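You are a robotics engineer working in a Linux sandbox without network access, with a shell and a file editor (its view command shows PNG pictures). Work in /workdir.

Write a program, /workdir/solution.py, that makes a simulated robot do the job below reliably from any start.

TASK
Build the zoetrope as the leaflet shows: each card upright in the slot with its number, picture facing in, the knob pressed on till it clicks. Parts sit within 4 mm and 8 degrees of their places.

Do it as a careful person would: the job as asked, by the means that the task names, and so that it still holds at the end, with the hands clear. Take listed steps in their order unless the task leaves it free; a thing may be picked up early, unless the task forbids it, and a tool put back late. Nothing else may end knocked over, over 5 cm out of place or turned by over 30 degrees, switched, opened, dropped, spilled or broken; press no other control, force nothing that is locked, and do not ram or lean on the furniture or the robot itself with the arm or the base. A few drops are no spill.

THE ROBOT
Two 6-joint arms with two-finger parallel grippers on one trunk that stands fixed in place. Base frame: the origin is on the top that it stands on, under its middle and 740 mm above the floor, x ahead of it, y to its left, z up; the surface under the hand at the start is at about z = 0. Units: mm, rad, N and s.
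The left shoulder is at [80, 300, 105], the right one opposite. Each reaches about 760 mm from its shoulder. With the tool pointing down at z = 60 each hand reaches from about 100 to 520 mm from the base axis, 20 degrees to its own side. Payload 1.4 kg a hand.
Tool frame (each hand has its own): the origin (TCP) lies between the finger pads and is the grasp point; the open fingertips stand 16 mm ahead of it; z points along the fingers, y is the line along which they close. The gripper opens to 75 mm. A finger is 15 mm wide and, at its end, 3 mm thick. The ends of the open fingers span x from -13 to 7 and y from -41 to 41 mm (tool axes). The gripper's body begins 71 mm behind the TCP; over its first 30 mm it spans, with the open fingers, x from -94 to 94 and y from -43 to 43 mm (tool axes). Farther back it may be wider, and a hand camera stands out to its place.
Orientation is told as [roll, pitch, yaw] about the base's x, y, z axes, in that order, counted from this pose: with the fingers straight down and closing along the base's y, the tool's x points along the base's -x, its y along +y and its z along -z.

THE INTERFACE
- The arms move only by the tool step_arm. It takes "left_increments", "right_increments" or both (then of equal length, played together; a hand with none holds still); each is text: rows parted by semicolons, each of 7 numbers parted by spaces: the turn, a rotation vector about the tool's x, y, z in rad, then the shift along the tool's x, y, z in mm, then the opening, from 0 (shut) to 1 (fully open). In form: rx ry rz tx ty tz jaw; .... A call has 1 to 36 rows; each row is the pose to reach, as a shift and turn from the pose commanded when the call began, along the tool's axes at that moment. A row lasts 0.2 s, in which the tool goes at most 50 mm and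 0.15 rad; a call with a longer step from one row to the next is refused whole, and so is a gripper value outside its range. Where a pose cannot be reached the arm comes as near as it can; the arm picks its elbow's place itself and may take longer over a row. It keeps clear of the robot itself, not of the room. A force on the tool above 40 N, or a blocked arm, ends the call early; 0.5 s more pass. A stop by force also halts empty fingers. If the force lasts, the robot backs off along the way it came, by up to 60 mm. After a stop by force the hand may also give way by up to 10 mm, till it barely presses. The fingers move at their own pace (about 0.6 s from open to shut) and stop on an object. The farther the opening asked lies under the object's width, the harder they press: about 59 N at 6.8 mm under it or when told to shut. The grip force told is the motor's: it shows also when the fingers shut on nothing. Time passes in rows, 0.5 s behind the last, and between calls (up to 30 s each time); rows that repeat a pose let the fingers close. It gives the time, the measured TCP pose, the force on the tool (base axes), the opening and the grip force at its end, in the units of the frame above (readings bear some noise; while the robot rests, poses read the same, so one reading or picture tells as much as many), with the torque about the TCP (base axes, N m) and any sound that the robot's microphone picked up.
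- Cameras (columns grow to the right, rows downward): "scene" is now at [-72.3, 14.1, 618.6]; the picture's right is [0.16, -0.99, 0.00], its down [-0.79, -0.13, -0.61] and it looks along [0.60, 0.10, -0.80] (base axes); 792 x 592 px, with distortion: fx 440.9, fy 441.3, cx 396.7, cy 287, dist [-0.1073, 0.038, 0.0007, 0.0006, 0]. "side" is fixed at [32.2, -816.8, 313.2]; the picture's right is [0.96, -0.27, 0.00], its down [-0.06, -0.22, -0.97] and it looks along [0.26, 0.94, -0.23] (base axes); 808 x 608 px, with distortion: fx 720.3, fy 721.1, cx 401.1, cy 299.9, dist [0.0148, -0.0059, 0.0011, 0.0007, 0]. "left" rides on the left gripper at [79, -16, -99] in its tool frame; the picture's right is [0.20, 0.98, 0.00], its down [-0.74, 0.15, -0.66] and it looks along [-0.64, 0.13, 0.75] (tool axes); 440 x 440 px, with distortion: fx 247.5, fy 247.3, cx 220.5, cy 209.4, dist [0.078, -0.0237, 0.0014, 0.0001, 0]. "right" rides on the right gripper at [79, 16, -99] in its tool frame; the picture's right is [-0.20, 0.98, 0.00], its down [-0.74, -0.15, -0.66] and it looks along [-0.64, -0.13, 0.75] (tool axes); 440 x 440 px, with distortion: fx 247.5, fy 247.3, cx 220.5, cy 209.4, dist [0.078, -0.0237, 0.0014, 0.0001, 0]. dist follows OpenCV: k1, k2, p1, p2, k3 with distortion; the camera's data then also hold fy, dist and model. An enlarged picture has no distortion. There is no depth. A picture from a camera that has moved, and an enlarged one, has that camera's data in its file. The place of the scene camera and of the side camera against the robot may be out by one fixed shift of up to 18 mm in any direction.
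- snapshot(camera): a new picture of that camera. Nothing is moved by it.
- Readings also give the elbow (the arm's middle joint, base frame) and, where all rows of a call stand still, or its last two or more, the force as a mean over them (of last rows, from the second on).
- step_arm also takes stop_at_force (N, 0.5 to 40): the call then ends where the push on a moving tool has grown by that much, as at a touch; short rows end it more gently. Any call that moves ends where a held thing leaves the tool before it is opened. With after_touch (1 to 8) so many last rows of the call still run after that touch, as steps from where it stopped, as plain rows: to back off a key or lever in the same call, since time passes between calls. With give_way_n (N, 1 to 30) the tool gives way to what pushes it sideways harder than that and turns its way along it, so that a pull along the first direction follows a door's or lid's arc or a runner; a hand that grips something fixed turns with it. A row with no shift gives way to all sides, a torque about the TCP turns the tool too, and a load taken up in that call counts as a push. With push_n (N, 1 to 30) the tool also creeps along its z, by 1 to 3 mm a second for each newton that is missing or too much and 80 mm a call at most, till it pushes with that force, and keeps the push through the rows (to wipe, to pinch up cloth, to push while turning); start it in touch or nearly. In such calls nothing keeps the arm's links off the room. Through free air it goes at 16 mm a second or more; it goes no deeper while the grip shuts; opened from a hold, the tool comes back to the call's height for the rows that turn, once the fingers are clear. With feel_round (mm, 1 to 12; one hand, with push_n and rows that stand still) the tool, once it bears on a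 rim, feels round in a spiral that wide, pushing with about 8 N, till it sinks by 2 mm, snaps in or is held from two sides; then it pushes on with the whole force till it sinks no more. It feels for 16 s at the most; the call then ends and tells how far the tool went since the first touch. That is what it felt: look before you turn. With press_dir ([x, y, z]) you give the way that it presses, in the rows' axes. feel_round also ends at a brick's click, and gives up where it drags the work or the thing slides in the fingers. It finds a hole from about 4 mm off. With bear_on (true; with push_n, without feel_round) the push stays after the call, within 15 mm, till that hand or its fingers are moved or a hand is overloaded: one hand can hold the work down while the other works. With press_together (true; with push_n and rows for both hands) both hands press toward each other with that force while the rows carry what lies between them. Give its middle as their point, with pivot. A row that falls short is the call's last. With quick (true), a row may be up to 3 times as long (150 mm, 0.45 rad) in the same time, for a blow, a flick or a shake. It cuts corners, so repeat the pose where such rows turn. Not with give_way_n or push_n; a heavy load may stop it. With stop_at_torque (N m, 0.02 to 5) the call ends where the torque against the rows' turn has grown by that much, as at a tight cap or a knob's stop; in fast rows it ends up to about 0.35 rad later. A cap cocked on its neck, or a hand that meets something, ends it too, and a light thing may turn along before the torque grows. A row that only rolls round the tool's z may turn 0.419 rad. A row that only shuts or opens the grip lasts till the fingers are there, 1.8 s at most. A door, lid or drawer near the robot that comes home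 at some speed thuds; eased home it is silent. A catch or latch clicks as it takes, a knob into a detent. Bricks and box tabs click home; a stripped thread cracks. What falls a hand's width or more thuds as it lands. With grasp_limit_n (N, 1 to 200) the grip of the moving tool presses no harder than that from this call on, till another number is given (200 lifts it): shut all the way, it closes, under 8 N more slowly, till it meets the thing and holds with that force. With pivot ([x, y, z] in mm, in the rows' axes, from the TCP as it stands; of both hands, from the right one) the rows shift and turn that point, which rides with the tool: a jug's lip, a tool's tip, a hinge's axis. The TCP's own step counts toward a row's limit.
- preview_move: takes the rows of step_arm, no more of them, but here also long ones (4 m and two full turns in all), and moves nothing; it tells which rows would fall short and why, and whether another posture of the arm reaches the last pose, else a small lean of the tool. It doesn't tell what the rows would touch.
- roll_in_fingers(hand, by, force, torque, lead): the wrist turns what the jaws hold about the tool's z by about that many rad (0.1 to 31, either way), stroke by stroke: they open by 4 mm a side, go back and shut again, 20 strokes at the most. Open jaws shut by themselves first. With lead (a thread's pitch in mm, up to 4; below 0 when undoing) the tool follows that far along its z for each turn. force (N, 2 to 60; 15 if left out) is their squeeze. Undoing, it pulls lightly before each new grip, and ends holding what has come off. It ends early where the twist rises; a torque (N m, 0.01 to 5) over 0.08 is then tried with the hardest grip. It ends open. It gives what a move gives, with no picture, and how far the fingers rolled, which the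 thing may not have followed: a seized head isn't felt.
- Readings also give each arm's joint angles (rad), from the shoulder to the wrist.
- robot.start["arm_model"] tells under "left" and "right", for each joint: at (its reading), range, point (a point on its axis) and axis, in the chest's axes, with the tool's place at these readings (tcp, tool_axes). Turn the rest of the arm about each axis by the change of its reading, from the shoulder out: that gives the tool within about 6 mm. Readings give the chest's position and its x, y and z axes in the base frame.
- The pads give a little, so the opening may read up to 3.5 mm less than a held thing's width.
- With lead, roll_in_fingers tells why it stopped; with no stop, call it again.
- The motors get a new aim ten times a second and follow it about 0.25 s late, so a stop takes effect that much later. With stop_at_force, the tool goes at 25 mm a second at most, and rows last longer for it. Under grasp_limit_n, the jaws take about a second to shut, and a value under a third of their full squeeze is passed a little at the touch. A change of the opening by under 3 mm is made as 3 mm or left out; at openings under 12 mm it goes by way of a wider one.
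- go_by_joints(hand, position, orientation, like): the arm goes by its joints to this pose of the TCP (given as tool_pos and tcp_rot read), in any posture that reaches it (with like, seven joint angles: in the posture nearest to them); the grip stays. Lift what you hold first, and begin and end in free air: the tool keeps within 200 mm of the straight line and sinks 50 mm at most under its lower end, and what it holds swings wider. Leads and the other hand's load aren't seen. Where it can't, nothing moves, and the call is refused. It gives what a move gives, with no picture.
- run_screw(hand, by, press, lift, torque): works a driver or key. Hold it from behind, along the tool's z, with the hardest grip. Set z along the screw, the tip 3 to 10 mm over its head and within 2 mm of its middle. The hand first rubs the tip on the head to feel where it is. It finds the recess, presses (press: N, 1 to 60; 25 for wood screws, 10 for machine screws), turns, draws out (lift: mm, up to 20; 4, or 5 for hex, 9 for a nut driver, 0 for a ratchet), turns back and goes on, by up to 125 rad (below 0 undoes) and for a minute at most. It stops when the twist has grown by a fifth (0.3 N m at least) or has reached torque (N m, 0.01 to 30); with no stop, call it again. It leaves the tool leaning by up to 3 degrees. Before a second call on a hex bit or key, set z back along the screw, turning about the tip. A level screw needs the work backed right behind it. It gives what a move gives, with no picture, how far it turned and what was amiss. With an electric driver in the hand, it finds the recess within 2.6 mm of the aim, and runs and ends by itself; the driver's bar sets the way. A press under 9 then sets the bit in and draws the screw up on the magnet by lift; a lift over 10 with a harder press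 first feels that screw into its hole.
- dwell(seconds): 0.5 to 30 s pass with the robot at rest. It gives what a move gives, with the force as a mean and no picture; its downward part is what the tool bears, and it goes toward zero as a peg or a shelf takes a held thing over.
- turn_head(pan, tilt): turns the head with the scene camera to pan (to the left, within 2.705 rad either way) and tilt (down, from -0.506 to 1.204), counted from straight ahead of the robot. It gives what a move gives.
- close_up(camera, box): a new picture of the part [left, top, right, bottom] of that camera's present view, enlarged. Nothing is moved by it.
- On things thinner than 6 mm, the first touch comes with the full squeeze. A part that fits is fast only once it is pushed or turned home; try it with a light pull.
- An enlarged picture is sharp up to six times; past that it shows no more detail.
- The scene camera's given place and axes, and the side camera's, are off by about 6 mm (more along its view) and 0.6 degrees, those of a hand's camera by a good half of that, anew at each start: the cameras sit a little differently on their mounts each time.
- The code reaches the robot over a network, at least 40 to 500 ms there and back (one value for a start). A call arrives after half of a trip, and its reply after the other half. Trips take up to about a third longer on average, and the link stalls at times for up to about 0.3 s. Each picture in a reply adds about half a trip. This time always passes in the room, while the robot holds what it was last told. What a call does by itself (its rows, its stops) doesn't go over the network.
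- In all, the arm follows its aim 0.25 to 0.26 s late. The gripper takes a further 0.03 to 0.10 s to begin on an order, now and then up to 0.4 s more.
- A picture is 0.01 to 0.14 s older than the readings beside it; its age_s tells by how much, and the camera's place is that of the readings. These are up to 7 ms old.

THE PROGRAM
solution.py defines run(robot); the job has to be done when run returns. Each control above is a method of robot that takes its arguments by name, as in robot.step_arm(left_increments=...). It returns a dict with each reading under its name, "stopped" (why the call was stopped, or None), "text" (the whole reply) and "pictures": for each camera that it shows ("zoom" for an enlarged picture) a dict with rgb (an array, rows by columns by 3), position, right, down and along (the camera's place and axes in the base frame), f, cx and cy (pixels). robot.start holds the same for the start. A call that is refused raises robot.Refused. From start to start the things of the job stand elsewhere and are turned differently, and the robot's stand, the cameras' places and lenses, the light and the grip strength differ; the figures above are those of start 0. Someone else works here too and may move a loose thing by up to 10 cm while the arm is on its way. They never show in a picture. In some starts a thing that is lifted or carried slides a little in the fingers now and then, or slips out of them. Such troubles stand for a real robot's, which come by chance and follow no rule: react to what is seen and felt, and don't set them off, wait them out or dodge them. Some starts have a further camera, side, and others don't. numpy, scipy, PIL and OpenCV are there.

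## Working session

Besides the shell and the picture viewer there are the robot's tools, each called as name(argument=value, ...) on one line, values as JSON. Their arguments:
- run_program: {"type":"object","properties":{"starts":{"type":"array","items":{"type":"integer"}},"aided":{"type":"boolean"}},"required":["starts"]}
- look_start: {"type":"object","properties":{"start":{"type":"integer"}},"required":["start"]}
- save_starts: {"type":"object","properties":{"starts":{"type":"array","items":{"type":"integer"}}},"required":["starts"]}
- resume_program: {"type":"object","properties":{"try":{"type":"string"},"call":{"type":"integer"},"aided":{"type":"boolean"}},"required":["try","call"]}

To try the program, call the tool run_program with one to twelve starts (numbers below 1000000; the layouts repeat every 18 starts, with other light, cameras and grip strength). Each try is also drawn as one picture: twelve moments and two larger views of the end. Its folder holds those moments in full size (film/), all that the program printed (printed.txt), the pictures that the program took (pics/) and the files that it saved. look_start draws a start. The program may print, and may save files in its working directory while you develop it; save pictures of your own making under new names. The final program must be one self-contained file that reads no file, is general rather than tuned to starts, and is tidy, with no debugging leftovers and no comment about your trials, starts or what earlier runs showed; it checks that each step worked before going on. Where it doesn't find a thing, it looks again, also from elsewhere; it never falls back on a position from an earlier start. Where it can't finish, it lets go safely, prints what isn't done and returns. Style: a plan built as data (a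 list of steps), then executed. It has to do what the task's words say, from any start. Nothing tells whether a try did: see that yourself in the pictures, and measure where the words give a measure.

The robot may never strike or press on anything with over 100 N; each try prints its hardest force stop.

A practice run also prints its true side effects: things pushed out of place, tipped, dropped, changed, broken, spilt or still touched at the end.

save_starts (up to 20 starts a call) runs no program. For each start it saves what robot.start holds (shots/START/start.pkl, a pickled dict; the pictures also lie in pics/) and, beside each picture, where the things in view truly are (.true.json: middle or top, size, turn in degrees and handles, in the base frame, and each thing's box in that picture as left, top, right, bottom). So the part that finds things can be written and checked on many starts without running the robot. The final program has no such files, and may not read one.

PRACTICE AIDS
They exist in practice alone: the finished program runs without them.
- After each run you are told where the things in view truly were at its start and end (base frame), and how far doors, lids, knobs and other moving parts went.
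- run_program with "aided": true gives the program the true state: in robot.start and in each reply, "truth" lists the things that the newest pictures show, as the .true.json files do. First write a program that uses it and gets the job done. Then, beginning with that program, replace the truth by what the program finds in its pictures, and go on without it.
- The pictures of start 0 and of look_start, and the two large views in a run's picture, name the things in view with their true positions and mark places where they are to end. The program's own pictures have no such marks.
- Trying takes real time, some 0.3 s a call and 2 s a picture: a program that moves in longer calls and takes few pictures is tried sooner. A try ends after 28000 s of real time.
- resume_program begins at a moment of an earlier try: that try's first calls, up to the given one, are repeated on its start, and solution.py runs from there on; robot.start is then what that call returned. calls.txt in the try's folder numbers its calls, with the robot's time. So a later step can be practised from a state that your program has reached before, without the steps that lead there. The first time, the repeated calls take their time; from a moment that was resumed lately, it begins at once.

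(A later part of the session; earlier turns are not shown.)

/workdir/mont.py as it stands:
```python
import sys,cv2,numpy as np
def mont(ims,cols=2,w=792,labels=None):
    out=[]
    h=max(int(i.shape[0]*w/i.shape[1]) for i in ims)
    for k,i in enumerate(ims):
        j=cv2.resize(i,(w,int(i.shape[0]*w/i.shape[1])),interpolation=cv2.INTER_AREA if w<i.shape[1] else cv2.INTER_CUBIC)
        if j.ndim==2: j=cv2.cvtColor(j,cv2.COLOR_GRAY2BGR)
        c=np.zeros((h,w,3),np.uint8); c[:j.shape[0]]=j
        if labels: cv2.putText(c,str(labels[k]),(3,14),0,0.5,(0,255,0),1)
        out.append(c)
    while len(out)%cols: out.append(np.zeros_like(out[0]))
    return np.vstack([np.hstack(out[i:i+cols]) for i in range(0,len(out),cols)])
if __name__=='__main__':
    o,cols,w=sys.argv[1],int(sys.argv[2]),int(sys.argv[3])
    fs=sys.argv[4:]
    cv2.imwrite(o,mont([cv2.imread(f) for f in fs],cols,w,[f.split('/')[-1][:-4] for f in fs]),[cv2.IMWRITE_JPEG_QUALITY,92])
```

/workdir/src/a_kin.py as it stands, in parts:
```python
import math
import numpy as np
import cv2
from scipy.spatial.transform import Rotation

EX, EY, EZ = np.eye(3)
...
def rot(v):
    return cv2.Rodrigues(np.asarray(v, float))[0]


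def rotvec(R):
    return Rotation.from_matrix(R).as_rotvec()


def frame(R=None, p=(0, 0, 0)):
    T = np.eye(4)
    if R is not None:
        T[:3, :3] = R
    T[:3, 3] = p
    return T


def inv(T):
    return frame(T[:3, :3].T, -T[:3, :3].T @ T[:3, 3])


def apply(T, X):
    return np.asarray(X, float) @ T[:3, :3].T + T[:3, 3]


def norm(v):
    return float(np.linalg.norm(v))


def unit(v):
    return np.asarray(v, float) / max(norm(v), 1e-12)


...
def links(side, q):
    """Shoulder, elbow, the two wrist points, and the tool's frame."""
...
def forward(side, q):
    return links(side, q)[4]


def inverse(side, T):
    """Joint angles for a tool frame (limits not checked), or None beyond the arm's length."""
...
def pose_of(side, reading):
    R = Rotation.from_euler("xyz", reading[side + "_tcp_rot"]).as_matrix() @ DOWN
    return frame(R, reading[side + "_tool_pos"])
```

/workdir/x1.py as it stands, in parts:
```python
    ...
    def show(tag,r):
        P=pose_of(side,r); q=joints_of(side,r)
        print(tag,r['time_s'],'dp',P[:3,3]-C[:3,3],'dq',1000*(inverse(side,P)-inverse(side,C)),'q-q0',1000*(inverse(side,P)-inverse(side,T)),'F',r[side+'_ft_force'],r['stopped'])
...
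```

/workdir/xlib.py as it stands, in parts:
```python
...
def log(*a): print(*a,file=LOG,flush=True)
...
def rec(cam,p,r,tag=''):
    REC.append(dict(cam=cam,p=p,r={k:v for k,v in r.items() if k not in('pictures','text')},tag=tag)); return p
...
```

View /workdir/v/b.jpg

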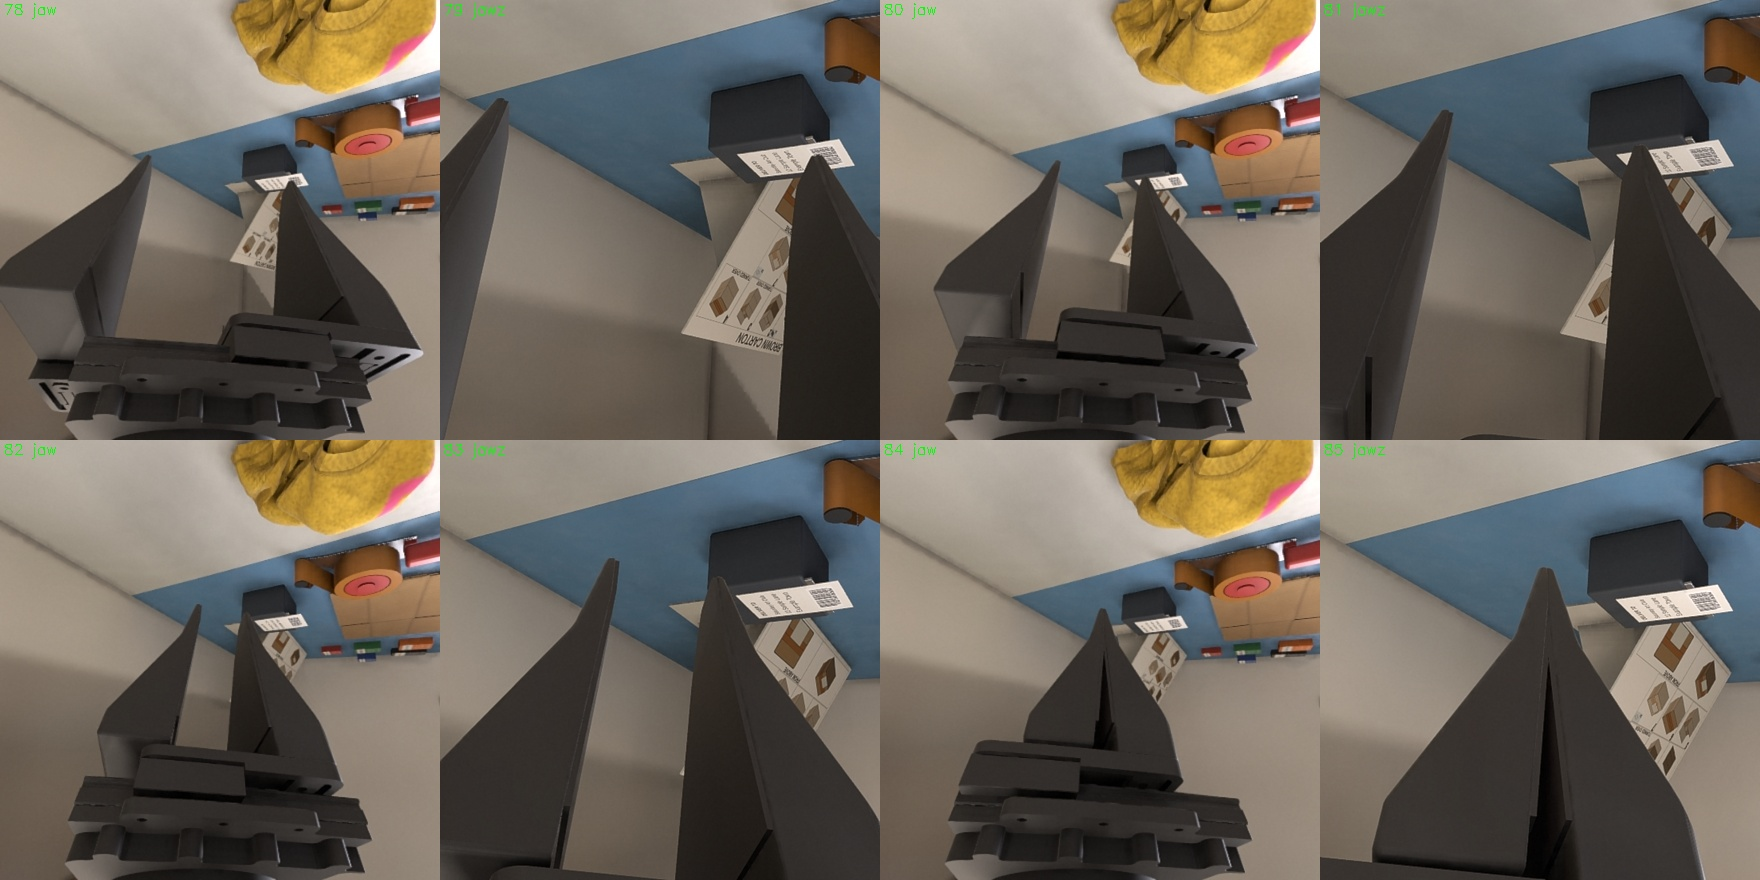

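```bash
cd /workdir; cat > src/b_view.py <<'E'


# ---------------------------------------------------------------- pictures

# An edge's cue is the mix of red, green and blue that is higher inside the edge than outside it.
NONE, ANY, DARK, RED, GOLD, WHITE = range(6)
CUES = {DARK: (-0.4, -0.4, -0.2), RED: (0.8, -1.2, 0.0), GOLD: (0.6, 0.0, -1.1), WHITE: (-0.5, 0.0, 1.3)}


class View:
    """A picture as a pinhole camera would take it."""

    def __init__(self, picture, camera, hands=None):
        self.camera, self.hands = camera, hands
        self.f = np.array([picture["f"], picture.get("fy", picture["f"])], float)
        self.c = np.array([picture["cx"], picture["cy"]], float)
        self.rgb = np.ascontiguousarray(picture["rgb"], np.uint8)
        if picture.get("dist") is not None:
            self.rgb = cv2.undistort(self.rgb, lens_of(picture)[0], lens_of(picture)[1])
        self.size = np.array(self.rgb.shape[1::-1])
        self.blurs = {}
        grain = self.blurred(0.8)[::3, ::3] - self.blurred(1.6)[::3, ::3]
        self.grain = 1.5 * float(np.median(np.abs(grain)))

    def blurred(self, sigma):
        if sigma not in self.blurs:
            self.blurs[sigma] = cv2.GaussianBlur(self.rgb.astype(np.float32), (0, 0), sigma)
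        return self.blurs[sigma]

    def pixels(self, Y):
        return Y[..., :2] / np.maximum(Y[..., 2:], 1.0) * self.f + self.c

    def rays(self, uv):
        xy = (np.asarray(uv, float) - self.c) / self.f
        return np.concatenate([xy, np.ones(xy.shape[:-1] + (1,))], -1)

    def shows(self, uv, border=3):
        return ((uv >= border) & (uv <= self.size - 1 - border)).all(-1)


def lens_of(picture):
    K = np.array([[picture["f"], 0, picture["cx"]], [0, picture.get("fy", picture["f"]), picture["cy"]], [0, 0, 1.0]])
    return K, np.array(picture["dist"], float) if picture.get("dist") is not None else np.zeros(5)


def camera_frame(picture):
    axes = np.array([picture["right"], picture["down"], picture["along"]], float).T
    return frame(Rotation.from_matrix(axes).as_matrix(), picture["position"])


def sample(image, uv):
    uv = np.asarray(uv, np.float32)
    grid = uv.reshape(-1, uv.shape[-2], 2)
    out = cv2.remap(image, grid, None, cv2.INTER_LINEAR, borderMode=cv2.BORDER_REPLICATE)
    return out.reshape(uv.shape[:-1] + image.shape[2:])


def dots(a, b):
    return (a * b).sum(-1)


# ---------------------------------------------------------------- shapes

class Solid:
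    """A convex lump, for what hides what and for clearances."""

    def __init__(self, corners):
        self.corners = np.asarray(corners, float)
        self.planes = np.unique(ConvexHull(self.corners).equations.round(5), axis=0)
        self.middle = (self.corners.min(0) + self.corners.max(0)) / 2
        self.radius = np.linalg.norm(self.corners - self.middle, axis=1).max()

    def distance(self, X):
        return (X @ self.planes[:, :3].T + self.planes[:, 3]).max(-1)

    def hides(self, X, eye, grow):
        way = eye - X
        t = np.clip(dots(self.middle - X, way) / dots(way, way), 0, 1)
        near = np.linalg.norm(X + t[:, None] * way - self.middle, axis=1) < self.radius + max(grow, 0)
        if near.any():
            out = X[near] @ self.planes[:, :3].T + self.planes[:, 3] - grow
            rate = way[near] @ self.planes[:, :3].T + 1e-9
            t = -out / rate
            near[near] = np.where(rate < 0, t, 0).max(1).clip(0) < np.where(rate > 0, t, 1).min(1).clip(None, 1)
        return near


def block(xs, ys, zs):
    return np.array([(x, y, z) for x in xs for y in ys for z in zs], float)


def circle(r, z, n=16, phase=0.0):
    a = phase + np.arange(n) * 2 * math.pi / n
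    return np.stack([r * np.cos(a), r * np.sin(a), np.full(n, float(z))], 1)


class Shape:
    """Points on a part's edges. Each has two faces, and cues for when the first, the second or both show."""

    def __init__(self, pitch):
        self.pitch, self.rows, self.flanks, self.solids = pitch, np.zeros((0, 15)), [], []

    def add(self, *columns):
        n = len(columns[0])
        self.rows = np.vstack([self.rows, np.hstack([np.broadcast_to(c, (n, 3)) for c in columns])])

    def spread(self, length):
        n = max(1, round(length / self.pitch))
        return ((np.arange(n) + 0.5) / n)[:, None]

    def line(self, a, b, face1, face2, cues, R=np.eye(3)):
        a, b = R @ a, R @ b
        self.add(a + (b - a) * self.spread(norm(b - a)), unit(b - a), R @ unit(face1), R @ unit(face2), cues)

    def rim(self, r, z, face1, face2, cues):
        """A circular edge; its faces are given as (outward, upward)."""
        out = circle(1, 0, max(12, round(2 * math.pi * r / self.pitch)))
        faces = [out * unit(f)[0] + EZ * unit(f)[1] for f in (face1, face2)]
        self.add(out * r + EZ * z, np.cross(EZ, out), *faces, cues)

    def turned(self, profile, cue, creases=(), skip=()):
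        """A convex body of revolution from (radius, height) pairs, bottom to top."""
        faces = [(0, -1)] + [(b[1] - a[1], a[0] - b[0]) for a, b in zip(profile, profile[1:])] + [(0, 1)]
        for k, (r, z) in enumerate(profile):
            if k not in skip:
                self.rim(r, z, faces[k], faces[k + 1], (cue, cue, ANY if k in creases else NONE))
        self.flanks += [(*a, *b, cue) for a, b in zip(profile, profile[1:]) if math.dist(a, b) > 2]
        self.solids.append(Solid(np.vstack([circle(r, z) for r, z in profile])))

    def outline(self, eye):
        """Points, tangents, outward directions and cues of the edges that face an eye."""
        P, D, A, B, C = np.split(self.rows, 5, axis=1)
        sight = (eye - P) / np.linalg.norm(eye - P, axis=1, keepdims=True)
        a, b = dots(A, sight) > 0, dots(B, sight) > 0
        parts = [(P, D, np.where((a & b)[:, None], B - A, A + B), np.select([a & b, a, b], [C[:, 2], C[:, 0], C[:, 1]]))]
        for r0, z0, r1, z1, cue in self.flanks:
            c = (r0 + (r1 - r0) * (eye[2] - z0) / (z1 - z0)) / max(math.hypot(*eye[:2]), 1e-6)
            for s in (-1, 1) if abs(c) < 1 else ():
                out = circle(1, 0, 1, math.atan2(eye[1], eye[0]) + s * math.acos(c))[0]
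                way = out * (r1 - r0) + EZ * (z1 - z0)
                X = out * r0 + EZ * z0 + way * self.spread(norm(way))
                parts.append((X, X * 0 + unit(way), X * 0 + out * (z1 - z0) + EZ * (r0 - r1), np.full(len(X), cue)))
        P, D, O, C = (np.concatenate(column) for column in zip(*parts))
        keep = C != NONE
        for solid in self.solids:
            keep &= ~solid.hides(P, eye, -0.3)
        return P[keep], D[keep], O[keep], C[keep].astype(int)


# ---------------------------------------------------------------- matching edges

def image_edges(view, M, P, D, O):
    """Edge points of a part at M in the camera's frame: their places there, pixels and outward normals."""
    Y = apply(M, P)
    uv = view.pixels(Y)
    along = view.pixels(Y + 0.1 * D @ M[:3, :3].T) - uv
    n = along[:, ::-1] * (1, -1) / (np.linalg.norm(along, axis=1, keepdims=True) + 1e-9)
    return Y, uv, n * np.where(dots(n, view.pixels(Y + 0.1 * O @ M[:3, :3].T) - uv) < 0, -1, 1)[:, None]


def cue_steps(fall, cues):
    """How strongly colour differences (inside less outside) show each edge's cue."""
    out = np.linalg.norm(fall, axis=-1) * 0.6
    for cue in set(cues.tolist()) - {ANY}:
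        out[cues == cue] = fall[cues == cue] @ np.array(CUES[cue], np.float32)
    return out


def find_edges(view, uv, n, cues, doubt):
    """Offset along each normal to the likeliest edge within a few `doubt` pixels, and its clearness (0..1)."""
    reach = int(2.5 * doubt + 3)
    s = np.arange(-reach - 1, reach + 2, dtype=float)
    line = uv[:, None] + n[:, None] * s[:, None]
    side = (n[:, ::-1] * (1.5, -1.5))[:, None]
    left, mid, right = (sample(view.blurred(0.8), line + k * side) for k in (-1, 0, 1))
    colour = (left + mid + right) / 3
    fall = colour[:, :-2] - colour[:, 2:]
    step = cue_steps(fall, cues)
    square = dots(fall, fall)
    aslant = dots(left - right, left - right)[:, 1:-1]
    floor = 2.0 + 4.0 * view.grain + 0.02 * colour[:, 1:-1].mean(-1)
    clear = step.clip(0) ** 2 / (step ** 2 + floor ** 2) * square / (square + aslant + 1e-6)
    peak = np.zeros(step.shape, bool)
    peak[:, 1:-1] = (step[:, 1:-1] >= step[:, :-2]) & (step[:, 1:-1] > step[:, 2:])
    worth = peak * clear * step.clip(0) ** 0.3 * np.exp(-0.5 * (s[1:-1] / (1.5 * doubt + 0.5)) ** 2)
    i, k = np.arange(len(uv)), worth.argmax(1).clip(1, step.shape[1] - 2)
    a, b, c = step[i, k - 1], step[i, k], step[i, k + 1]
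    return s[k + 1] + np.clip(0.5 * (a - c) / np.minimum(a - 2 * b + c, -1e-6), -0.5, 0.5), clear[i, k] * peak[i, k]


def likely_shifts(view, uv, n, cues, spread, slack, count):
    """Picture shifts, within the 2 x 2 covariance `spread`, that lay an outline on edges to about `slack` pixels."""
    every = max(1, len(uv) // 160)
    uv, n, cues = uv[::every], n[::every], cues[::every]
    reach = np.minimum(3.5 * np.sqrt(np.diag(spread)), view.size * 0.7)
    cell = max(1.0, slack, reach.max() / 45)
    small = cv2.resize(view.blurred(0.8), None, fx=1 / cell, fy=1 / cell, interpolation=cv2.INTER_AREA)
    small = cv2.GaussianBlur(small, (0, 0), 0.7)
    gx, gy = cv2.Sobel(small, -1, 1, 0) / -4, cv2.Sobel(small, -1, 0, 1) / -4
    rx, ry = np.ceil(reach / cell).astype(int) + 1
    total = np.zeros((2 * ry + 1, 2 * rx + 1), np.float32)
    at = np.round((uv + 0.5) / cell - 0.5).astype(int)
    for cue in set(cues.tolist()):
        mix = np.array(CUES.get(cue, (0.3, 0.3, 0.4)), np.float32)
        g = np.stack([gx @ mix, gy @ mix], -1)
        g /= np.sqrt(dots(g, g) + (5 + 3 * view.grain) ** 2)[..., None]
        g = np.pad(g, ((2 * ry, 2 * ry), (2 * rx, 2 * rx), (0, 0)))
        for (x, y), normal in zip(at[cues == cue] + (rx, ry), n[cues == cue].astype(np.float32)):
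            patch = g[max(y, 0):y + 2 * ry + 1, max(x, 0):x + 2 * rx + 1]
            if min(x, y) >= 0 and patch.shape[:2] == total.shape:
                agree = patch @ normal
                total += (np.abs(agree) if cue == ANY else agree.clip(0)) ** 3
    shifts = np.stack(np.meshgrid(np.arange(-rx, rx + 1), np.arange(-ry, ry + 1)), -1) * cell
    total *= np.exp(-0.02 * dots(shifts @ np.linalg.inv(spread + np.eye(2)), shifts))
    peaks = (total == cv2.dilate(total, np.ones((5, 5)))) & (total >= 0.7 * total.max())
    return shifts[peaks][np.argsort(-total[peaks])[:count]], cell
E
sed -i 's/^from scipy.spatial.transform import Rotation/from scipy.spatial import ConvexHull\nfrom scipy.spatial.transform import Rotation/' src/a_kin.py
cat > src/c_fit.py <<'E'


def twisted(step):
    return frame(rot(step[:3]), step[3:])


def adjoint(T):
    """Carries a small motion (turn, shift) from a frame's own axes to its parent's."""
    R, A = T[:3, :3], np.zeros((6, 6))
    A[:3, :3] = A[3:, 3:] = R
    A[3:, :3] = np.cross(T[:3, 3], R.T).T
    return A


def pixel_rates(view, M, P):
    """How the pixels of a part's points move with a small motion of the part in its own frame."""
    Y = apply(M, P)
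    g = np.zeros((len(P), 2, 3))
    g[:, 0, 0], g[:, 1, 1] = view.f[0] / Y[:, 2], view.f[1] / Y[:, 2]
    g[:, :, 2] = -view.f * Y[:, :2] / Y[:, 2:] ** 2
    g = g @ M[:3, :3]
    return np.concatenate([np.cross(P[:, None], g), g], -1)


@dataclass
class Match:
    """What one picture tells of a part's pose M in the camera's frame, as a correction to the expected pose."""
    M: np.ndarray
    step: np.ndarray
    information: np.ndarray
    pull: np.ndarray
    score: float
    count: int
    surprise: float

    @property
    def merit(self):
        return self.score - 0.003 * self.surprise


def settle_outline(view, M, cov, outline, step, doubt):
    """Draws an outline onto the picture's edges from a first guess."""
    prior = np.linalg.inv(cov + 1e-10 * np.eye(6))
    doubts = [max(1.0, doubt * 0.62 ** k) for k in range(int(math.log(max(doubt, 1)) / 0.478) + 4)]
    for k, doubt in enumerate(doubts):
        now = M @ twisted(step)
        if k in (0, len(doubts) - 3):
            edges = outline(now)
        Y, uv, n = image_edges(view, now, *edges[:3])
        seen = view.shows(uv) & (Y[:, 2] > 30)
        if seen.sum() < 8:
            return None
        offset, clear = find_edges(view, uv[seen], n[seen], edges[3][seen], doubt)
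        J = np.einsum("ni,nij->nj", n[seen], pixel_rates(view, now, edges[0][seen]))
        noise = np.hypot(0.4, 0.12 * view.f[0] / Y[seen, 2])
        wanted = offset + J @ step
        for _ in range(4):
            miss = wanted - J @ step
            weight = clear / (1 + (miss / (0.8 * doubt + noise)) ** 2) ** 2
            weight = weight / noise ** 2 * min(1, 40 / seen.sum()) / doubt
            information, pull = J.T @ (J * weight[:, None]), J.T @ (weight * wanted)
            step = np.linalg.solve(information + prior, pull)
    score = float(np.mean(clear * (np.abs(wanted - J @ step) < 0.5 + 1.5 * noise)))
    return Match(M @ twisted(step), step, information, pull, score, int(seen.sum()), float(step @ prior @ step))


def match_outline(view, M, cov, outline, tries=3):
    """Finds a part expected at M, give or take `cov`; `outline` gives its visible edges for a pose."""
    P, D, O, cues = outline(M)
    if len(P) < 8:
        return None
    Y, uv, n = image_edges(view, M, P, D, O)
    near = view.shows(uv, -40) & (Y[:, 2] > 30)
    if near.sum() < 8:
        return None
    rates = pixel_rates(view, M, P[near])
    mean = rates.mean(0)
    spread = mean @ cov @ mean.T
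    gain = cov @ mean.T @ np.linalg.inv(spread + 0.25 * np.eye(2))
    J = np.einsum("ni,nij->nj", n[near], rates)
    slack = math.sqrt(max(np.mean(dots(J @ (cov - gain @ mean @ cov), J)), 0))
    shifts, cell = likely_shifts(view, uv[near], n[near], cues[near], spread, min(slack, 0.04 * np.ptp(uv[near], axis=0).max()), tries)
    found = [settle_outline(view, M, cov, outline, gain @ shift, max(1.5, cell, slack)) for shift in shifts]
    return max(filter(None, found), key=lambda m: m.merit, default=None)
E
sed -i 's/^import math/import math\nfrom dataclasses import dataclass/' src/a_kin.py
cat > t3.py <<'E'
for f in 'a_kin b_view c_fit'.split(): exec(open(f'src/{f}.py').read())
import pickle,time,sys
from mont import mont
np.set_printoptions(precision=1,suppress=True,linewidth=200)
def draw(v,M,ed,scale=2):
    im=cv2.resize(v.rgb[...,::-1],None,fx=scale,fy=scale,interpolation=cv2.INTER_CUBIC)
    Y,uv,n=image_edges(v,M,*ed[:3])
    for p in uv[v.shows(uv)]: cv2.circle(im,tuple(np.round(((p+.5)*scale-.5)*8).astype(int)),8,(0,255,0),-1,cv2.LINE_AA,3)
    return im
rack=Shape(5)
O0=np.array([355,-213,40.])
for x in (260,355,450):
  for y in (-105,-177,-249,-321):
    o=np.array([x,y,10])-O0
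    for sx,c in ((-1,(WHITE,DARK,WHITE)),(1,(DARK,DARK,NONE))):
        rack.line(o+(1.5*sx,-16,62),o+(1.5*sx,16,62),EX*sx,EZ,c)
        for sy in(-1,1): rack.line(o+(1.5*sx,16*sy,24),o+(1.5*sx,16*sy,62),EX*sx,EY*sy,c)
    rack.solids.append(Solid(o+block((-1.5,1.5),(-16,16),(0,62))))
def finger(s,w): return Solid(np.vstack([block((-8,8),(s*w/2,s*(w/2+3)),(16,)),block((-60,12),(s*w/2,s*(w/2+36)),(-71,))]))
if __name__=='__main__':
  for run in ('004_start0','004_start3'):
    R=pickle.load(open(f'runs/{run}/rec.pkl','rb'))
    ims=[];out=[]
    for i,r in enumerate(R):
        if r['tag'] not in('cal','scene'): continue
        v=View(r['p'],r['cam']); C=camera_frame(r['p']); 
        T=pose_of(r['cam'],r['r']) if r['tag']=='cal' else C
        B=frame(None,O0); M=inv(C)@B
        A=adjoint(inv(B)@T); cov=A@np.diag(np.array([.04]*3+[5 if r['tag']=='cal' else 15]*3)**2)@A.T
        def ol(M):
            e=rack.outline(inv(M)[:3,3]); k=np.ones(len(e[0]),bool)
            if r['tag']=='cal':
              for s in(-1,1): k&=~finger(s,75).hides(apply(inv(T)@C@M,e[0]),(inv(T)@C)[:3,3],3)
            return [x[k] for x in e]
        t=time.time(); m=match_outline(v,M,cov,ol)
        Ct=B@inv(m.M)
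        out.append(dict(cam=r['cam'],T=T,C=C,Ct=Ct,m=vars(m),B=B,r=r['r']))
        if i%8==0: ims.append(draw(v,m.M,ol(m.M)))
        E=inv(T)@Ct@inv(C)@T
        if i%2==0: print(i,r['cam'],'%.2f %d %.1f %.2fs'%(m.score,m.count,m.surprise,time.time()-t),np.degrees(rotvec(E[:3,:3])),E[:3,3],'world',np.degrees(T[:3,:3]@rotvec(E[:3,:3])),T[:3,:3]@E[:3,3],inverse(r['cam'],T) if r['tag']=='cal' else '')
    pickle.dump(out,open(f'v/cal_{run}.pkl','wb'))
  cv2.imwrite('v/a.jpg',mont(ims[:6],3,600))
E
python3 t3.py
```

```text
0 left 0.83 297 4.9 0.03s [-0.7  1.9  4.2] [-0.2  4.6  2.1] world [ 3.1 -0.4 -3.5] [ 4.   2.4 -1.8] [-0.9  0.1  1.3  1.3  0.   0.1]
2 left 0.78 285 3.7 0.02s [-0.2  1.7  3.7] [-0.8  1.5  3.1] world [ 2.2 -0.9 -3.3] [ 2.1 -1.3 -2.5] [-0.7  0.2  1.1  1.4 -0.2 -0.5]
4 left 0.81 338 4.6 0.01s [-0.3  2.1  3.7] [0.1 3.5 4.1] world [ 2.5 -0.9 -3.3] [ 3.8 -0.2 -3.8] [-0.9  0.4  1.   1.4 -0.1 -0.3]
6 left 0.76 315 3.6 0.02s [0.2 2.1 3.4] [-0.4  3.4  2.1] world [ 2.4 -0.5 -3.1] [ 3.6 -0.1 -1.7] [-0.8 -0.   1.5  1.3 -0.2 -0.4]
8 left 0.79 339 4.2 0.02s [0.  2.2 3.6] [-1.   3.6  2.1] world [ 2.5 -0.2 -3.4] [ 3.9 -0.1 -1.6] [-0.9  0.3  1.   1.4 -0.1 -0.3]
10 left 0.82 324 4.0 0.01s [0.  2.1 3.6] [-1.   3.7  2. ] world [ 2.4 -0.5 -3.3] [ 4.1 -0.3 -1.5] [-0.9  0.2  1.1  1.5 -0.1 -0.3]
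12 left 0.83 320 6.4 0.02s [-1.3  2.1  4.1] [-0.9  6.3  4.1] world [ 3.3 -0.1 -3.4] [ 5.7  3.5 -3.6] [-1.   0.4  0.9  1.5  0.1  0.3]
14 left 0.80 275 3.4 0.01s [0.1 1.7 3.3] [0.2 4.4 2.1] world [ 2.1 -0.6 -3. ] [ 4.3  0.8 -2. ] [-0.7  0.4  0.9  1.4 -0.2 -0.5]
16 left 0.83 345 4.8 0.02s [-1.   2.   3.9] [-0.6  4.8  2.2] world [ 3.  -0.6 -3.3] [ 4.5  2.  -1.9] [-0.9  0.4  1.   1.5  0.   0. ]
18 left 0.83 359 4.9 0.01s [-0.3  2.2  3.8] [0.6 4.6 3.3] world [ 2.7 -1.  -3.3] [ 4.6  0.8 -3.2] [-1.   0.4  0.9  1.4 -0.1 -0.2]
20 left 0.78 393 4.9 0.02s [-0.3  2.1  4. ] [0.4 3.6 3.6] world [ 2.7 -0.6 -3.6] [ 3.6  0.8 -3.5] [-0.9  0.5  0.8  1.5 -0.1 -0.1]
22 left 0.79 346 5.0 0.02s [-0.7  2.2  4. ] [0.2 4.1 2.6] world [ 3.2 -0.7 -3.3] [ 3.9  1.5 -2.5] [-0.9  0.1  1.4  1.2 -0.  -0.1]
24 right 0.70 362 0.5 0.02s [-0.2 -0.6 -0.9] [-0.7  1.4 -2.2] world [ 0.  -0.6  0.9] [0.2 1.4 2.2] [ 0.6 -0.2  1.6  1.5 -0.1 -0.6]
26 right 0.62 374 1.5 0.01s [ 0.7 -1.4 -1.1] [-1.4  2.  -3.8] world [-0.4 -1.8  0.5] [-1.8  1.3  3.9] [-0.2 -0.9  2.2  1.4  0.4  0.6]
28 right 0.73 341 0.8 0.01s [-0.1 -0.7 -1.1] [-1.6  2.1 -2.4] world [-0.1 -0.8  1.1] [-0.2  2.1  2.8] [ 0.3 -0.4  2.1  1.1  0.   0.1]
30 right 0.64 379 0.7 0.01s [-0.  -0.6 -1.1] [-0.6  1.5 -2.7] world [-0.4 -0.8  1. ] [-1.5  1.   2.5] [ 0.6 -0.5  2.2  0.9 -0.2 -0.2]
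32 right 0.77 260 0.6 0.02s [ 0.4 -0.7 -0.8] [-2.   1.2 -1.6] world [ 0.5 -0.7  0.7] [-0.5  2.1  1.9] [0.4 0.  1.5 1.5 0.1 0.8]
34 right 0.80 332 1.0 0.01s [ 0.4 -0.9 -1.2] [-2.9  1.2 -2. ] world [ 0.4 -1.2  0.8] [-0.6  1.7  3.3] [-0.3 -0.1  1.8  1.3  0.6  1.4]
36 right 0.65 419 1.2 0.01s [ 0.2 -1.1 -1.2] [-1.6  2.3 -3. ] world [-0.2 -1.4  0.8] [-1.5  1.7  3.4] [-0.2 -0.7  2.2  1.2  0.4  0.7]
38 right 0.80 377 0.7 0.01s [ 0.1 -0.9 -0.7] [-2.1  1.3 -2. ] world [ 0.5 -0.8  0.7] [0.2 2.1 2.4] [ 0.  -0.2  1.8  1.5  0.1  0.7]
40 right 0.61 366 0.7 0.02s [ 0.  -0.6 -1.1] [-0.5  1.6 -2.9] world [-0.3 -0.8  0.9] [-1.9  0.8  2.7] [ 0.6 -0.6  2.2  0.9 -0.1 -0.1]
42 right 0.78 218 0.5 0.01s [ 0.3 -0.7 -0.8] [-1.3  0.5 -2.3] world [-0.  -0.8  0.7] [0.3 0.8 2.5] [0.6 0.1 1.6 1.2 0.  0. ]
44 right 0.72 262 0.4 0.01s [-0.1 -0.6 -0.8] [-1.3  0.7 -1.6] world [ 0.1 -0.6  0.8] [1.  0.9 1.7] [ 0.5  0.2  1.3  1.5 -0.  -0.3]
46 right 0.80 356 0.9 0.01s [ 0.2 -0.8 -1.2] [-2.2  2.  -2.2] world [ 0.1 -1.   1. ] [-0.8  2.1  2.9] [ 0.2 -0.4  2.   1.2  0.2  0.6]
48 scene 0.72 432 0.7 0.03s [-0.4  0.4 -0.3] [-1.9 -9.2 -7.4] world [-0.5  0.3 -0. ] [ 2.5  2.3 11.5] 
0 left 0.70 379 5.6 0.02s [-2.5 -1.8  1. ] [ 0.6 -8.4 -4.7] world [ 0.6 -3.2  0.2] [-7.8 -4.   4.1] [-0.9  0.1  1.3  1.3  0.   0.1]
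2 left 0.60 268 3.3 0.02s [-3.2 -0.2  1.2] [-1.6 -4.3 -2.1] world [ 1.  -3.3  0.1] [-3.9 -2.2  2.6] [-0.7  0.2  1.1  1.4 -0.2 -0.5]
4 left 0.67 396 3.9 0.01s [-3.2 -0.2  1.1] [-2.5 -5.5 -2.8] world [ 0.9 -3.3  0.3] [-4.9 -2.9  3.6] [-0.9  0.3  1.1  1.3 -0.1 -0.3]
6 left 0.64 272 3.3 0.02s [-3.3 -0.5  1.1] [ 0.1 -4.  -3.3] world [ 0.7 -3.4  0.3] [-4.3 -0.1  2.9] [-0.7  0.3  1.   1.4 -0.2 -0.5]
8 left 0.60 313 4.1 0.02s [-3.3  0.1  1.3] [-1.1 -3.9 -5.3] world [ 1.4 -3.3  0.1] [-4.  -0.4  5.3] [-0.7  0.1  1.3  1.4 -0.2 -0.5]
10 left 0.71 327 5.9 0.01s [-3.7 -0.4  1.4] [-2.8 -7.9 -1.7] world [ 1.1 -3.8  0.3] [-6.8 -4.5  2.8] [-0.9  0.6  0.7  1.4 -0.1 -0.3]
12 left 0.61 247 2.4 0.02s [-3.1 -0.5  1.1] [ 0.6 -2.9 -0.5] world [ 0.7 -3.2  0.1] [-2.9 -0.3  0.3] [-0.7  0.2  1.1  1.4 -0.2 -0.5]
14 left 0.68 396 4.8 0.02s [-3.3 -0.5  1.2] [-2.2 -7.2 -2.6] world [ 1.1 -3.3  0.2] [-6.  -4.   3.4] [-0.9  0.3  1.1  1.3 -0.1 -0.2]
16 left 0.61 332 3.7 0.02s [-3.2 -0.1  1.3] [-0.7 -3.9 -4.8] world [ 1.1 -3.3  0.1] [-4.1 -0.1  4.6] [-0.7  0.1  1.3  1.4 -0.2 -0.4]
18 left 0.70 420 5.8 0.02s [-3.1 -0.6  1.3] [-3.  -8.7 -2.6] world [ 0.8 -3.3 -0. ] [-7.2 -5.2  3.6] [-0.9  0.5  0.9  1.4 -0.1 -0.2]
20 left 0.66 372 4.4 0.01s [-2.9 -1.2  0.8] [-1.9 -7.3 -2.1] world [ 0.7 -3.2  0.1] [-5.4 -5.1  2.6] [-0.9  0.4  1.   1.5 -0.  -0. ]
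22 left 0.64 355 4.8 0.01s [-3.4 -0.2  1.4] [-2.  -5.7 -4.8] world [ 1.  -3.5  0.1] [-5.4 -1.9  5.1] [-0.8  0.2  1.2  1.3 -0.2 -0.4]
24 right 0.69 343 8.2 0.02s [0.7 1.5 5.1] [-7.  -2.2  2.9] world [ 1.2  1.3 -5.1] [ 6.6 -4.3 -0.8] [ 0.6 -0.2  1.7  1.4 -0.2 -0.9]
26 right 0.72 237 8.4 0.01s [-0.1  1.3  5.4] [-8.   0.6  1. ] world [ 1.3  0.9 -5.4] [ 7.6 -2.9  0. ] [ 0.1  0.1  1.5  1.4 -0.1 -0.6]
28 right 0.72 258 7.3 0.01s [-0.5  1.3  5.7] [-4.4 -0.9  1.8] world [ 0.7  1.7 -5.5] [ 4.6  1.  -1.2] [ 0.5  0.4  1.2  1.5 -0.  -0.1]
30 right 0.70 353 9.8 0.03s [-0.9 -1.1  6.3] [-6.2  1.9 -0.8] world [ 3.2  3.  -4.8] [1.  5.  4.1] [-0.3 -0.1  1.8  1.2  0.6  1.2]
32 right 0.67 257 9.2 0.02s [-1.3 -0.   6.3] [-5.6  1.9  0.2] world [ 3.   2.2 -5.2] [3.1 4.6 2.1] [-0.1 -0.1  1.8  1.2  0.3  0.7]
34 right 0.62 358 6.9 0.03s [-0.8  1.2  5.6] [-3.3  1.3  1.5] world [ 1.4  2.6 -5. ] [ 2.1  3.2 -0.3] [ 0.4 -0.2  1.6  1.4  0.1  0.2]
36 right 0.70 312 6.8 0.01s [-0.2  1.3  5.4] [-4.4 -0.4  1.8] world [ 0.5  1.5 -5.3] [ 4.5  1.1 -1.1] [ 0.5  0.   1.6  1.4 -0.  -0.2]
38 right 0.81 193 7.7 0.01s [-1.2  0.3  5.9] [-2.8  3.8  0.7] world [ 0.7  2.7 -5.3] [-2.5  4.1  0.1] [0.4 0.3 1.3 1.4 0.2 0.8]
40 right 0.61 323 7.0 0.02s [-1.2  0.8  5.6] [-3.3  2.5  1. ] world [ 2.2  3.2 -4.3] [0.8 4.1 0.8] [ 0.3 -0.4  2.   1.1  0.2  0.4]
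42 right 0.67 331 7.9 0.01s [0.2 1.6 5.2] [-6.4 -1.5  3. ] world [ 2.2  1.  -4.9] [ 6.4 -3.4 -0.3] [ 0.4 -0.3  1.9  1.2 -0.2 -0.7]
44 right 0.64 395 7.0 0.01s [-0.6  1.3  5.5] [-3.9  0.1  2.1] world [ 2.   2.2 -4.9] [ 4.1  1.7 -0.4] [ 0.4 -0.4  1.8  1.3 -0.  -0.1]
46 right 0.66 352 6.3 0.02s [-0.1  1.6  5.1] [-4.1 -0.8  2.4] world [ 1.9  1.8 -4.6] [ 4.7 -0.2 -0.7] [ 0.6 -0.3  1.9  1.2 -0.2 -0.4]
48 scene 0.67 432 0.9 0.03s [-0.5  0.1 -0. ] [  6.5 -11.   -5.1] world [-0.1  0.5 -0. ] [ 6.8 -5.6 10.6] 
```

```bash
cd /workdir; cat > t4.py <<'E'
from t3 import *
from scipy.optimize import least_squares
for run in ('004_start0','004_start3'):
  for side in('left','right'):
    D=[d for d in pickle.load(open(f'v/cal_{run}.pkl','rb')) if d['cam']==side]
    for name,sb,sj,ss in(('tool',1e-5,1e-5,1e-5),('+joint',1e-5,1,1e-5),('+sag',1e-5,1,1),('+base',1,1,1)):
      sig=np.r_[[.01*sb]*3,[3*sb]*3,[.03*sj]*6,[.04]*3,[8]*3,[.01*ss]*3]
      def errs(x):
        x=x*sig; o=[];w=[]
        for d in D:
            q=inverse(side,d['T']); L=links(side,q); u=np.array([np.cos(q[0]),np.sin(q[0]),0]); c=(L[3]+L[4][:3,3])/2
            dq=x[6:12].copy(); dq[1:4]+=x[18:21]*[((c+L[2]+L[1])/3-L[0])@u/250,((c+L[2])/2-L[1])@u/250,(c-L[2])@u/150]
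            T=twisted(x[:6])@forward(side,q+dq)@twisted(x[12:18])
            M=inv(T@inv(d['T'])@d['C'])@d['B']
            E=inv(d['m']['M'])@M; e=np.r_[rotvec(E[:3,:3]),E[:3,3]]
            A=adjoint(inv(d['B'])@d['T'])
            S=np.linalg.inv(d['m']['information'])*.1+A@np.diag([.002**2]*3+[.3**2]*3)@A.T
            w.append(np.linalg.solve(np.linalg.cholesky(S),e))
            E=inv(T)@d['Ct']@inv(d['C'])@d['T']; o.append(np.r_[1000*rotvec(E[:3,:3]),E[:3,3]])
        return np.array(o),np.array(w)
      s=least_squares(lambda x:np.r_[errs(x)[1].ravel(),x],np.zeros(21))
      x=s.x*sig
      print(run[-1],side,name,errs(s.x)[0].std(0),'chi %.2f'%errs(s.x)[1].std(),*(('base',1000*x[:3],x[3:6]) if sb==1 else ()),'q',1000*x[6:12],'tool',1000*x[12:15],x[15:18],'sag',1000*x[18:])
E
python3 t4.py
```

```text
0 left tool [6.8 3.6 4.  0.6 1.2 0.7] chi 2.36 q [ 0.  0.  0.  0.  0. -0.] tool [-5.5 34.5 65. ] [-0.1  3.8  3. ] sag [0. 0. 0.]
0 left +joint [3.1 2.6 2.2 0.3 0.7 0.5] chi 1.24 q [  1.9  13.6   1.1  22.4  -0.3 -26.5] tool [-15.1   0.9  43.5] [-6.1  3.2 -1.5] sag [-0. -0. -0.]
0 left +sag [2.9 2.6 2.2 0.3 0.7 0.5] chi 1.21 q [  2.1  11.8 -12.   23.1  -0.3 -26.5] tool [-14.6   2.8  43.6] [-5.8  3.2 -0. ] sag [ 1.4  7.4 13.3]
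0 left +base [2.8 2.3 2.1 0.3 0.7 0.6] chi 1.14 base [ 8.2 -7.8 -6.5] [ 2.4  1.3 -3.7] q [  6.4   3.1  -4.9  24.2  -4.7 -24.4] tool [-9.3  1.7 39.7] [-5.2  3.2 -0.2] sag [ 2.1  5.7 11.8]
0 right tool [4.3 3.7 2.6 0.7 0.6 0.4] chi 1.75 q [ 0. -0.  0.  0.  0.  0.] tool [  1.5 -13.  -17.2] [-1.5  1.3 -2.4] sag [0. 0. 0.]
0 right +joint [3.2 2.8 2.4 0.4 0.5 0.6] chi 1.38 q [-1.4 -3.8  4.9 -3.2  6.9  6.3] tool [  6.2  -9.9 -12.1] [-1.8  0.9 -2.7] sag [0. 0. 0.]
0 right +sag [2.6 2.1 2.3 0.4 0.5 0.5] chi 1.21 q [ -1.  -10.5  -5.   -2.9   6.3   6.1] tool [  5.4  -8.1 -11.6] [-1.7  0.8 -1.9] sag [7.9 8.7 5.7]
0 right +base [2.2 1.5 2.1 0.3 0.4 0.3] chi 1.02 base [ 0.3 -8.  -0.6] [-0.2  0.5 -3.5] q [ -2.4  -0.8 -25.7   3.5   6.7   6.6] tool [  2.8  -5.2 -12.1] [-2.5  0.3 -2.4] sag [ 5.8 19.5  0.6]
3 left tool [4.8 9.9 3.5 1.3 2.1 1.2] chi 3.36 q [-0. -0. -0. -0.  0.  0.] tool [-56.  -11.4  19.7] [-1.3 -6.3 -3.1] sag [ 0. -0. -0.]
3 left +joint [3.2 4.1 3.  1.1 0.8 1.1] chi 1.70 q [-22.4   7.2  13.4 -39.9  37.4   3.3] tool [-23.3  -1.7   0.5] [  4.6  -5.7 -10.9] sag [-0. -0.  0.]
3 left +sag [3.1 4.1 3.  1.  0.8 1. ] chi 1.62 q [-23.8 -13.8  31.1 -49.2  38.3   3.6] tool [-21.9   3.1  -0.7] [  3.8  -5.2 -11. ] sag [10.8 -0.7 -9.1]
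3 left +base [2.8 3.4 2.7 0.7 0.8 1. ] chi 1.42 base [ -5.2 -19.7   9.5] [-3.6 -0.2  0.9] q [-21.   16.7  22.8 -56.9  35.8  -0. ] tool [-7.9  8.   2.1] [ 2.2 -1.8 -9.4] sag [ 4.  -0.5 -3.9]
3 right tool [ 9.7 14.7  6.3  1.7  2.   1. ] chi 5.12 q [-0.  0.  0.  0.  0. -0.] tool [-10.9  12.5  98.7] [-4.5  0.9  1.3] sag [0. 0. 0.]
3 right +joint [3.8 3.8 2.7 1.  1.  0.6] chi 2.22 q [-19.4   6.7   0.1  16.8  21.  -28.3] tool [ 2.3 -3.2 49.8] [-7.9  0.5  0.5] sag [-0.  0.  0.]
3 right +sag [3.8 4.  2.8 0.9 0.9 0.5] chi 2.09 q [-20.   10.2 -35.3  24.4  20.6 -28.1] tool [ 1.9 -3.7 49.3] [-7.2  0.7  2.4] sag [-1.5 24.   4.6]
3 right +base [2.2 2.1 2.6 0.3 0.5 0.3] chi 1.05 base [ -4.6 -15.    6.9] [ 3.9 -6.2 -3. ] q [-15.2   8.4  -5.5  19.5  26.5 -33.9] tool [ 2.8  0.2 57.5] [-7.3  2.5  1.4] sag [4.2 6.8 5.3]
```

```bash
cd /workdir; cat > t5.py <<'E'
from t3 import *
R=pickle.load(open('runs/004_start0/rec.pkl','rb'))
B=frame(None,O0)
CT={}
for cam,idx in(('scene',(102,104)),('side',(103,105))):
    C=camera_frame(R[idx[0]]['p']); M=inv(C)@B; A=adjoint(inv(B)@C); cov=A@np.diag(np.array([.02]*3+[15]*3)**2)@A.T
    for i in idx:
        m=match_outline(View(R[i]['p'],cam),M,cov,lambda M:rack.outline(inv(M)[:3,3])); M=m.M; cov=np.linalg.inv(np.linalg.inv(cov)+m.information)
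    CT[cam]=B@inv(M)
def true_cam(i):
    r=R[i]
    if r['cam'] in CT: return CT[r['cam']]
    T=pose_of('left',r['r']); q=inverse('left',T)
    return forward('left',q+np.array([1.9,13.6,1.1,22.4,-0.3,-26.5])/1000)@twisted(np.array([-.0151,.0009,.0435,-6.1,3.2,-1.5]))@inv(T)@camera_frame(r['p'])
def plane(i,o,ex,ey,xr,yr,s,grid=10,C=None):
    v=View(R[i]['p'],''); C=true_cam(i) if C is None else C
    xs=np.arange(xr[0],xr[1],1/s); ys=np.arange(yr[1],yr[0],-1/s)
    X=np.array(o,float)+xs[None,:,None]*ex+ys[:,None,None]*ey
    im=sample(v.rgb,v.pixels(apply(inv(C),X)))[...,::-1].copy()
    im=(255*(im/255.)**.7).astype(np.uint8); ov=im.copy()
    for x in range(-200,200,grid):
        cv2.line(ov,(int((x-xr[0])*s),0),(int((x-xr[0])*s),2000),(255,255,0),1); cv2.putText(im,str(x),(int((x-xr[0])*s),len(ys)-3),0,.35,(255,0,0))
        cv2.line(ov,(0,int((yr[1]-x)*s)),(2000,int((yr[1]-x)*s)),(255,255,0),1); cv2.putText(im,str(x),(0,int((yr[1]-x)*s)),0,.35,(255,0,0))
    return cv2.addWeighted(im,.75,ov,.25,0)
def vert(i,o,w,h,s,grid=10):
    d=np.array(o)-true_cam(i)[:3,3]; return plane(i,o,unit(np.cross(d,EZ)),EZ,(-w,w),h,s,grid)
def tri(obs):
    A=0;b=0
    for i,uv in obs:
        C=true_cam(i); d=unit(C[:3,:3]@View(R[i]['p'],'').rays(uv)); N=np.eye(3)-np.outer(d,d); A=A+N;b=b+N@C[:3,3]
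    return np.linalg.solve(A,b)
if __name__=='__main__':
    print(CT)
    cv2.imwrite('v/a.jpg',mont([vert(99,[360,50,10],80,(-15,145),4),plane(98,[360,50,16],EX,EY,(-80,80),(-80,80),4),plane(50,[237,359,24],EX,EY,(-80,80),(-80,80),4),
       plane(60,[435,220,20],EX,EY,(-80,80),(-80,80),4),vert(97,[435,220,10],80,(-80,80),4),plane(100,[240,110,25],EX,EY,(-80,80),(-80,80),4)],3,640))
E
python3 t5.py
```

```text
{'scene': array([[  0.2,  -0.8,   0.6, -69.4],
       [ -1. ,  -0.1,   0.1,  17.1],
       [  0. ,  -0.6,  -0.8, 630.7],
       [  0. ,   0. ,   0. ,   1. ]]), 'side': array([[   1. ,   -0.1,    0.3,   22.2],
       [  -0.3,   -0.2,    0.9, -818. ],
       [  -0. ,   -1. ,   -0.2,  323.1],
       [   0. ,    0. ,    0. ,    1. ]])}
```

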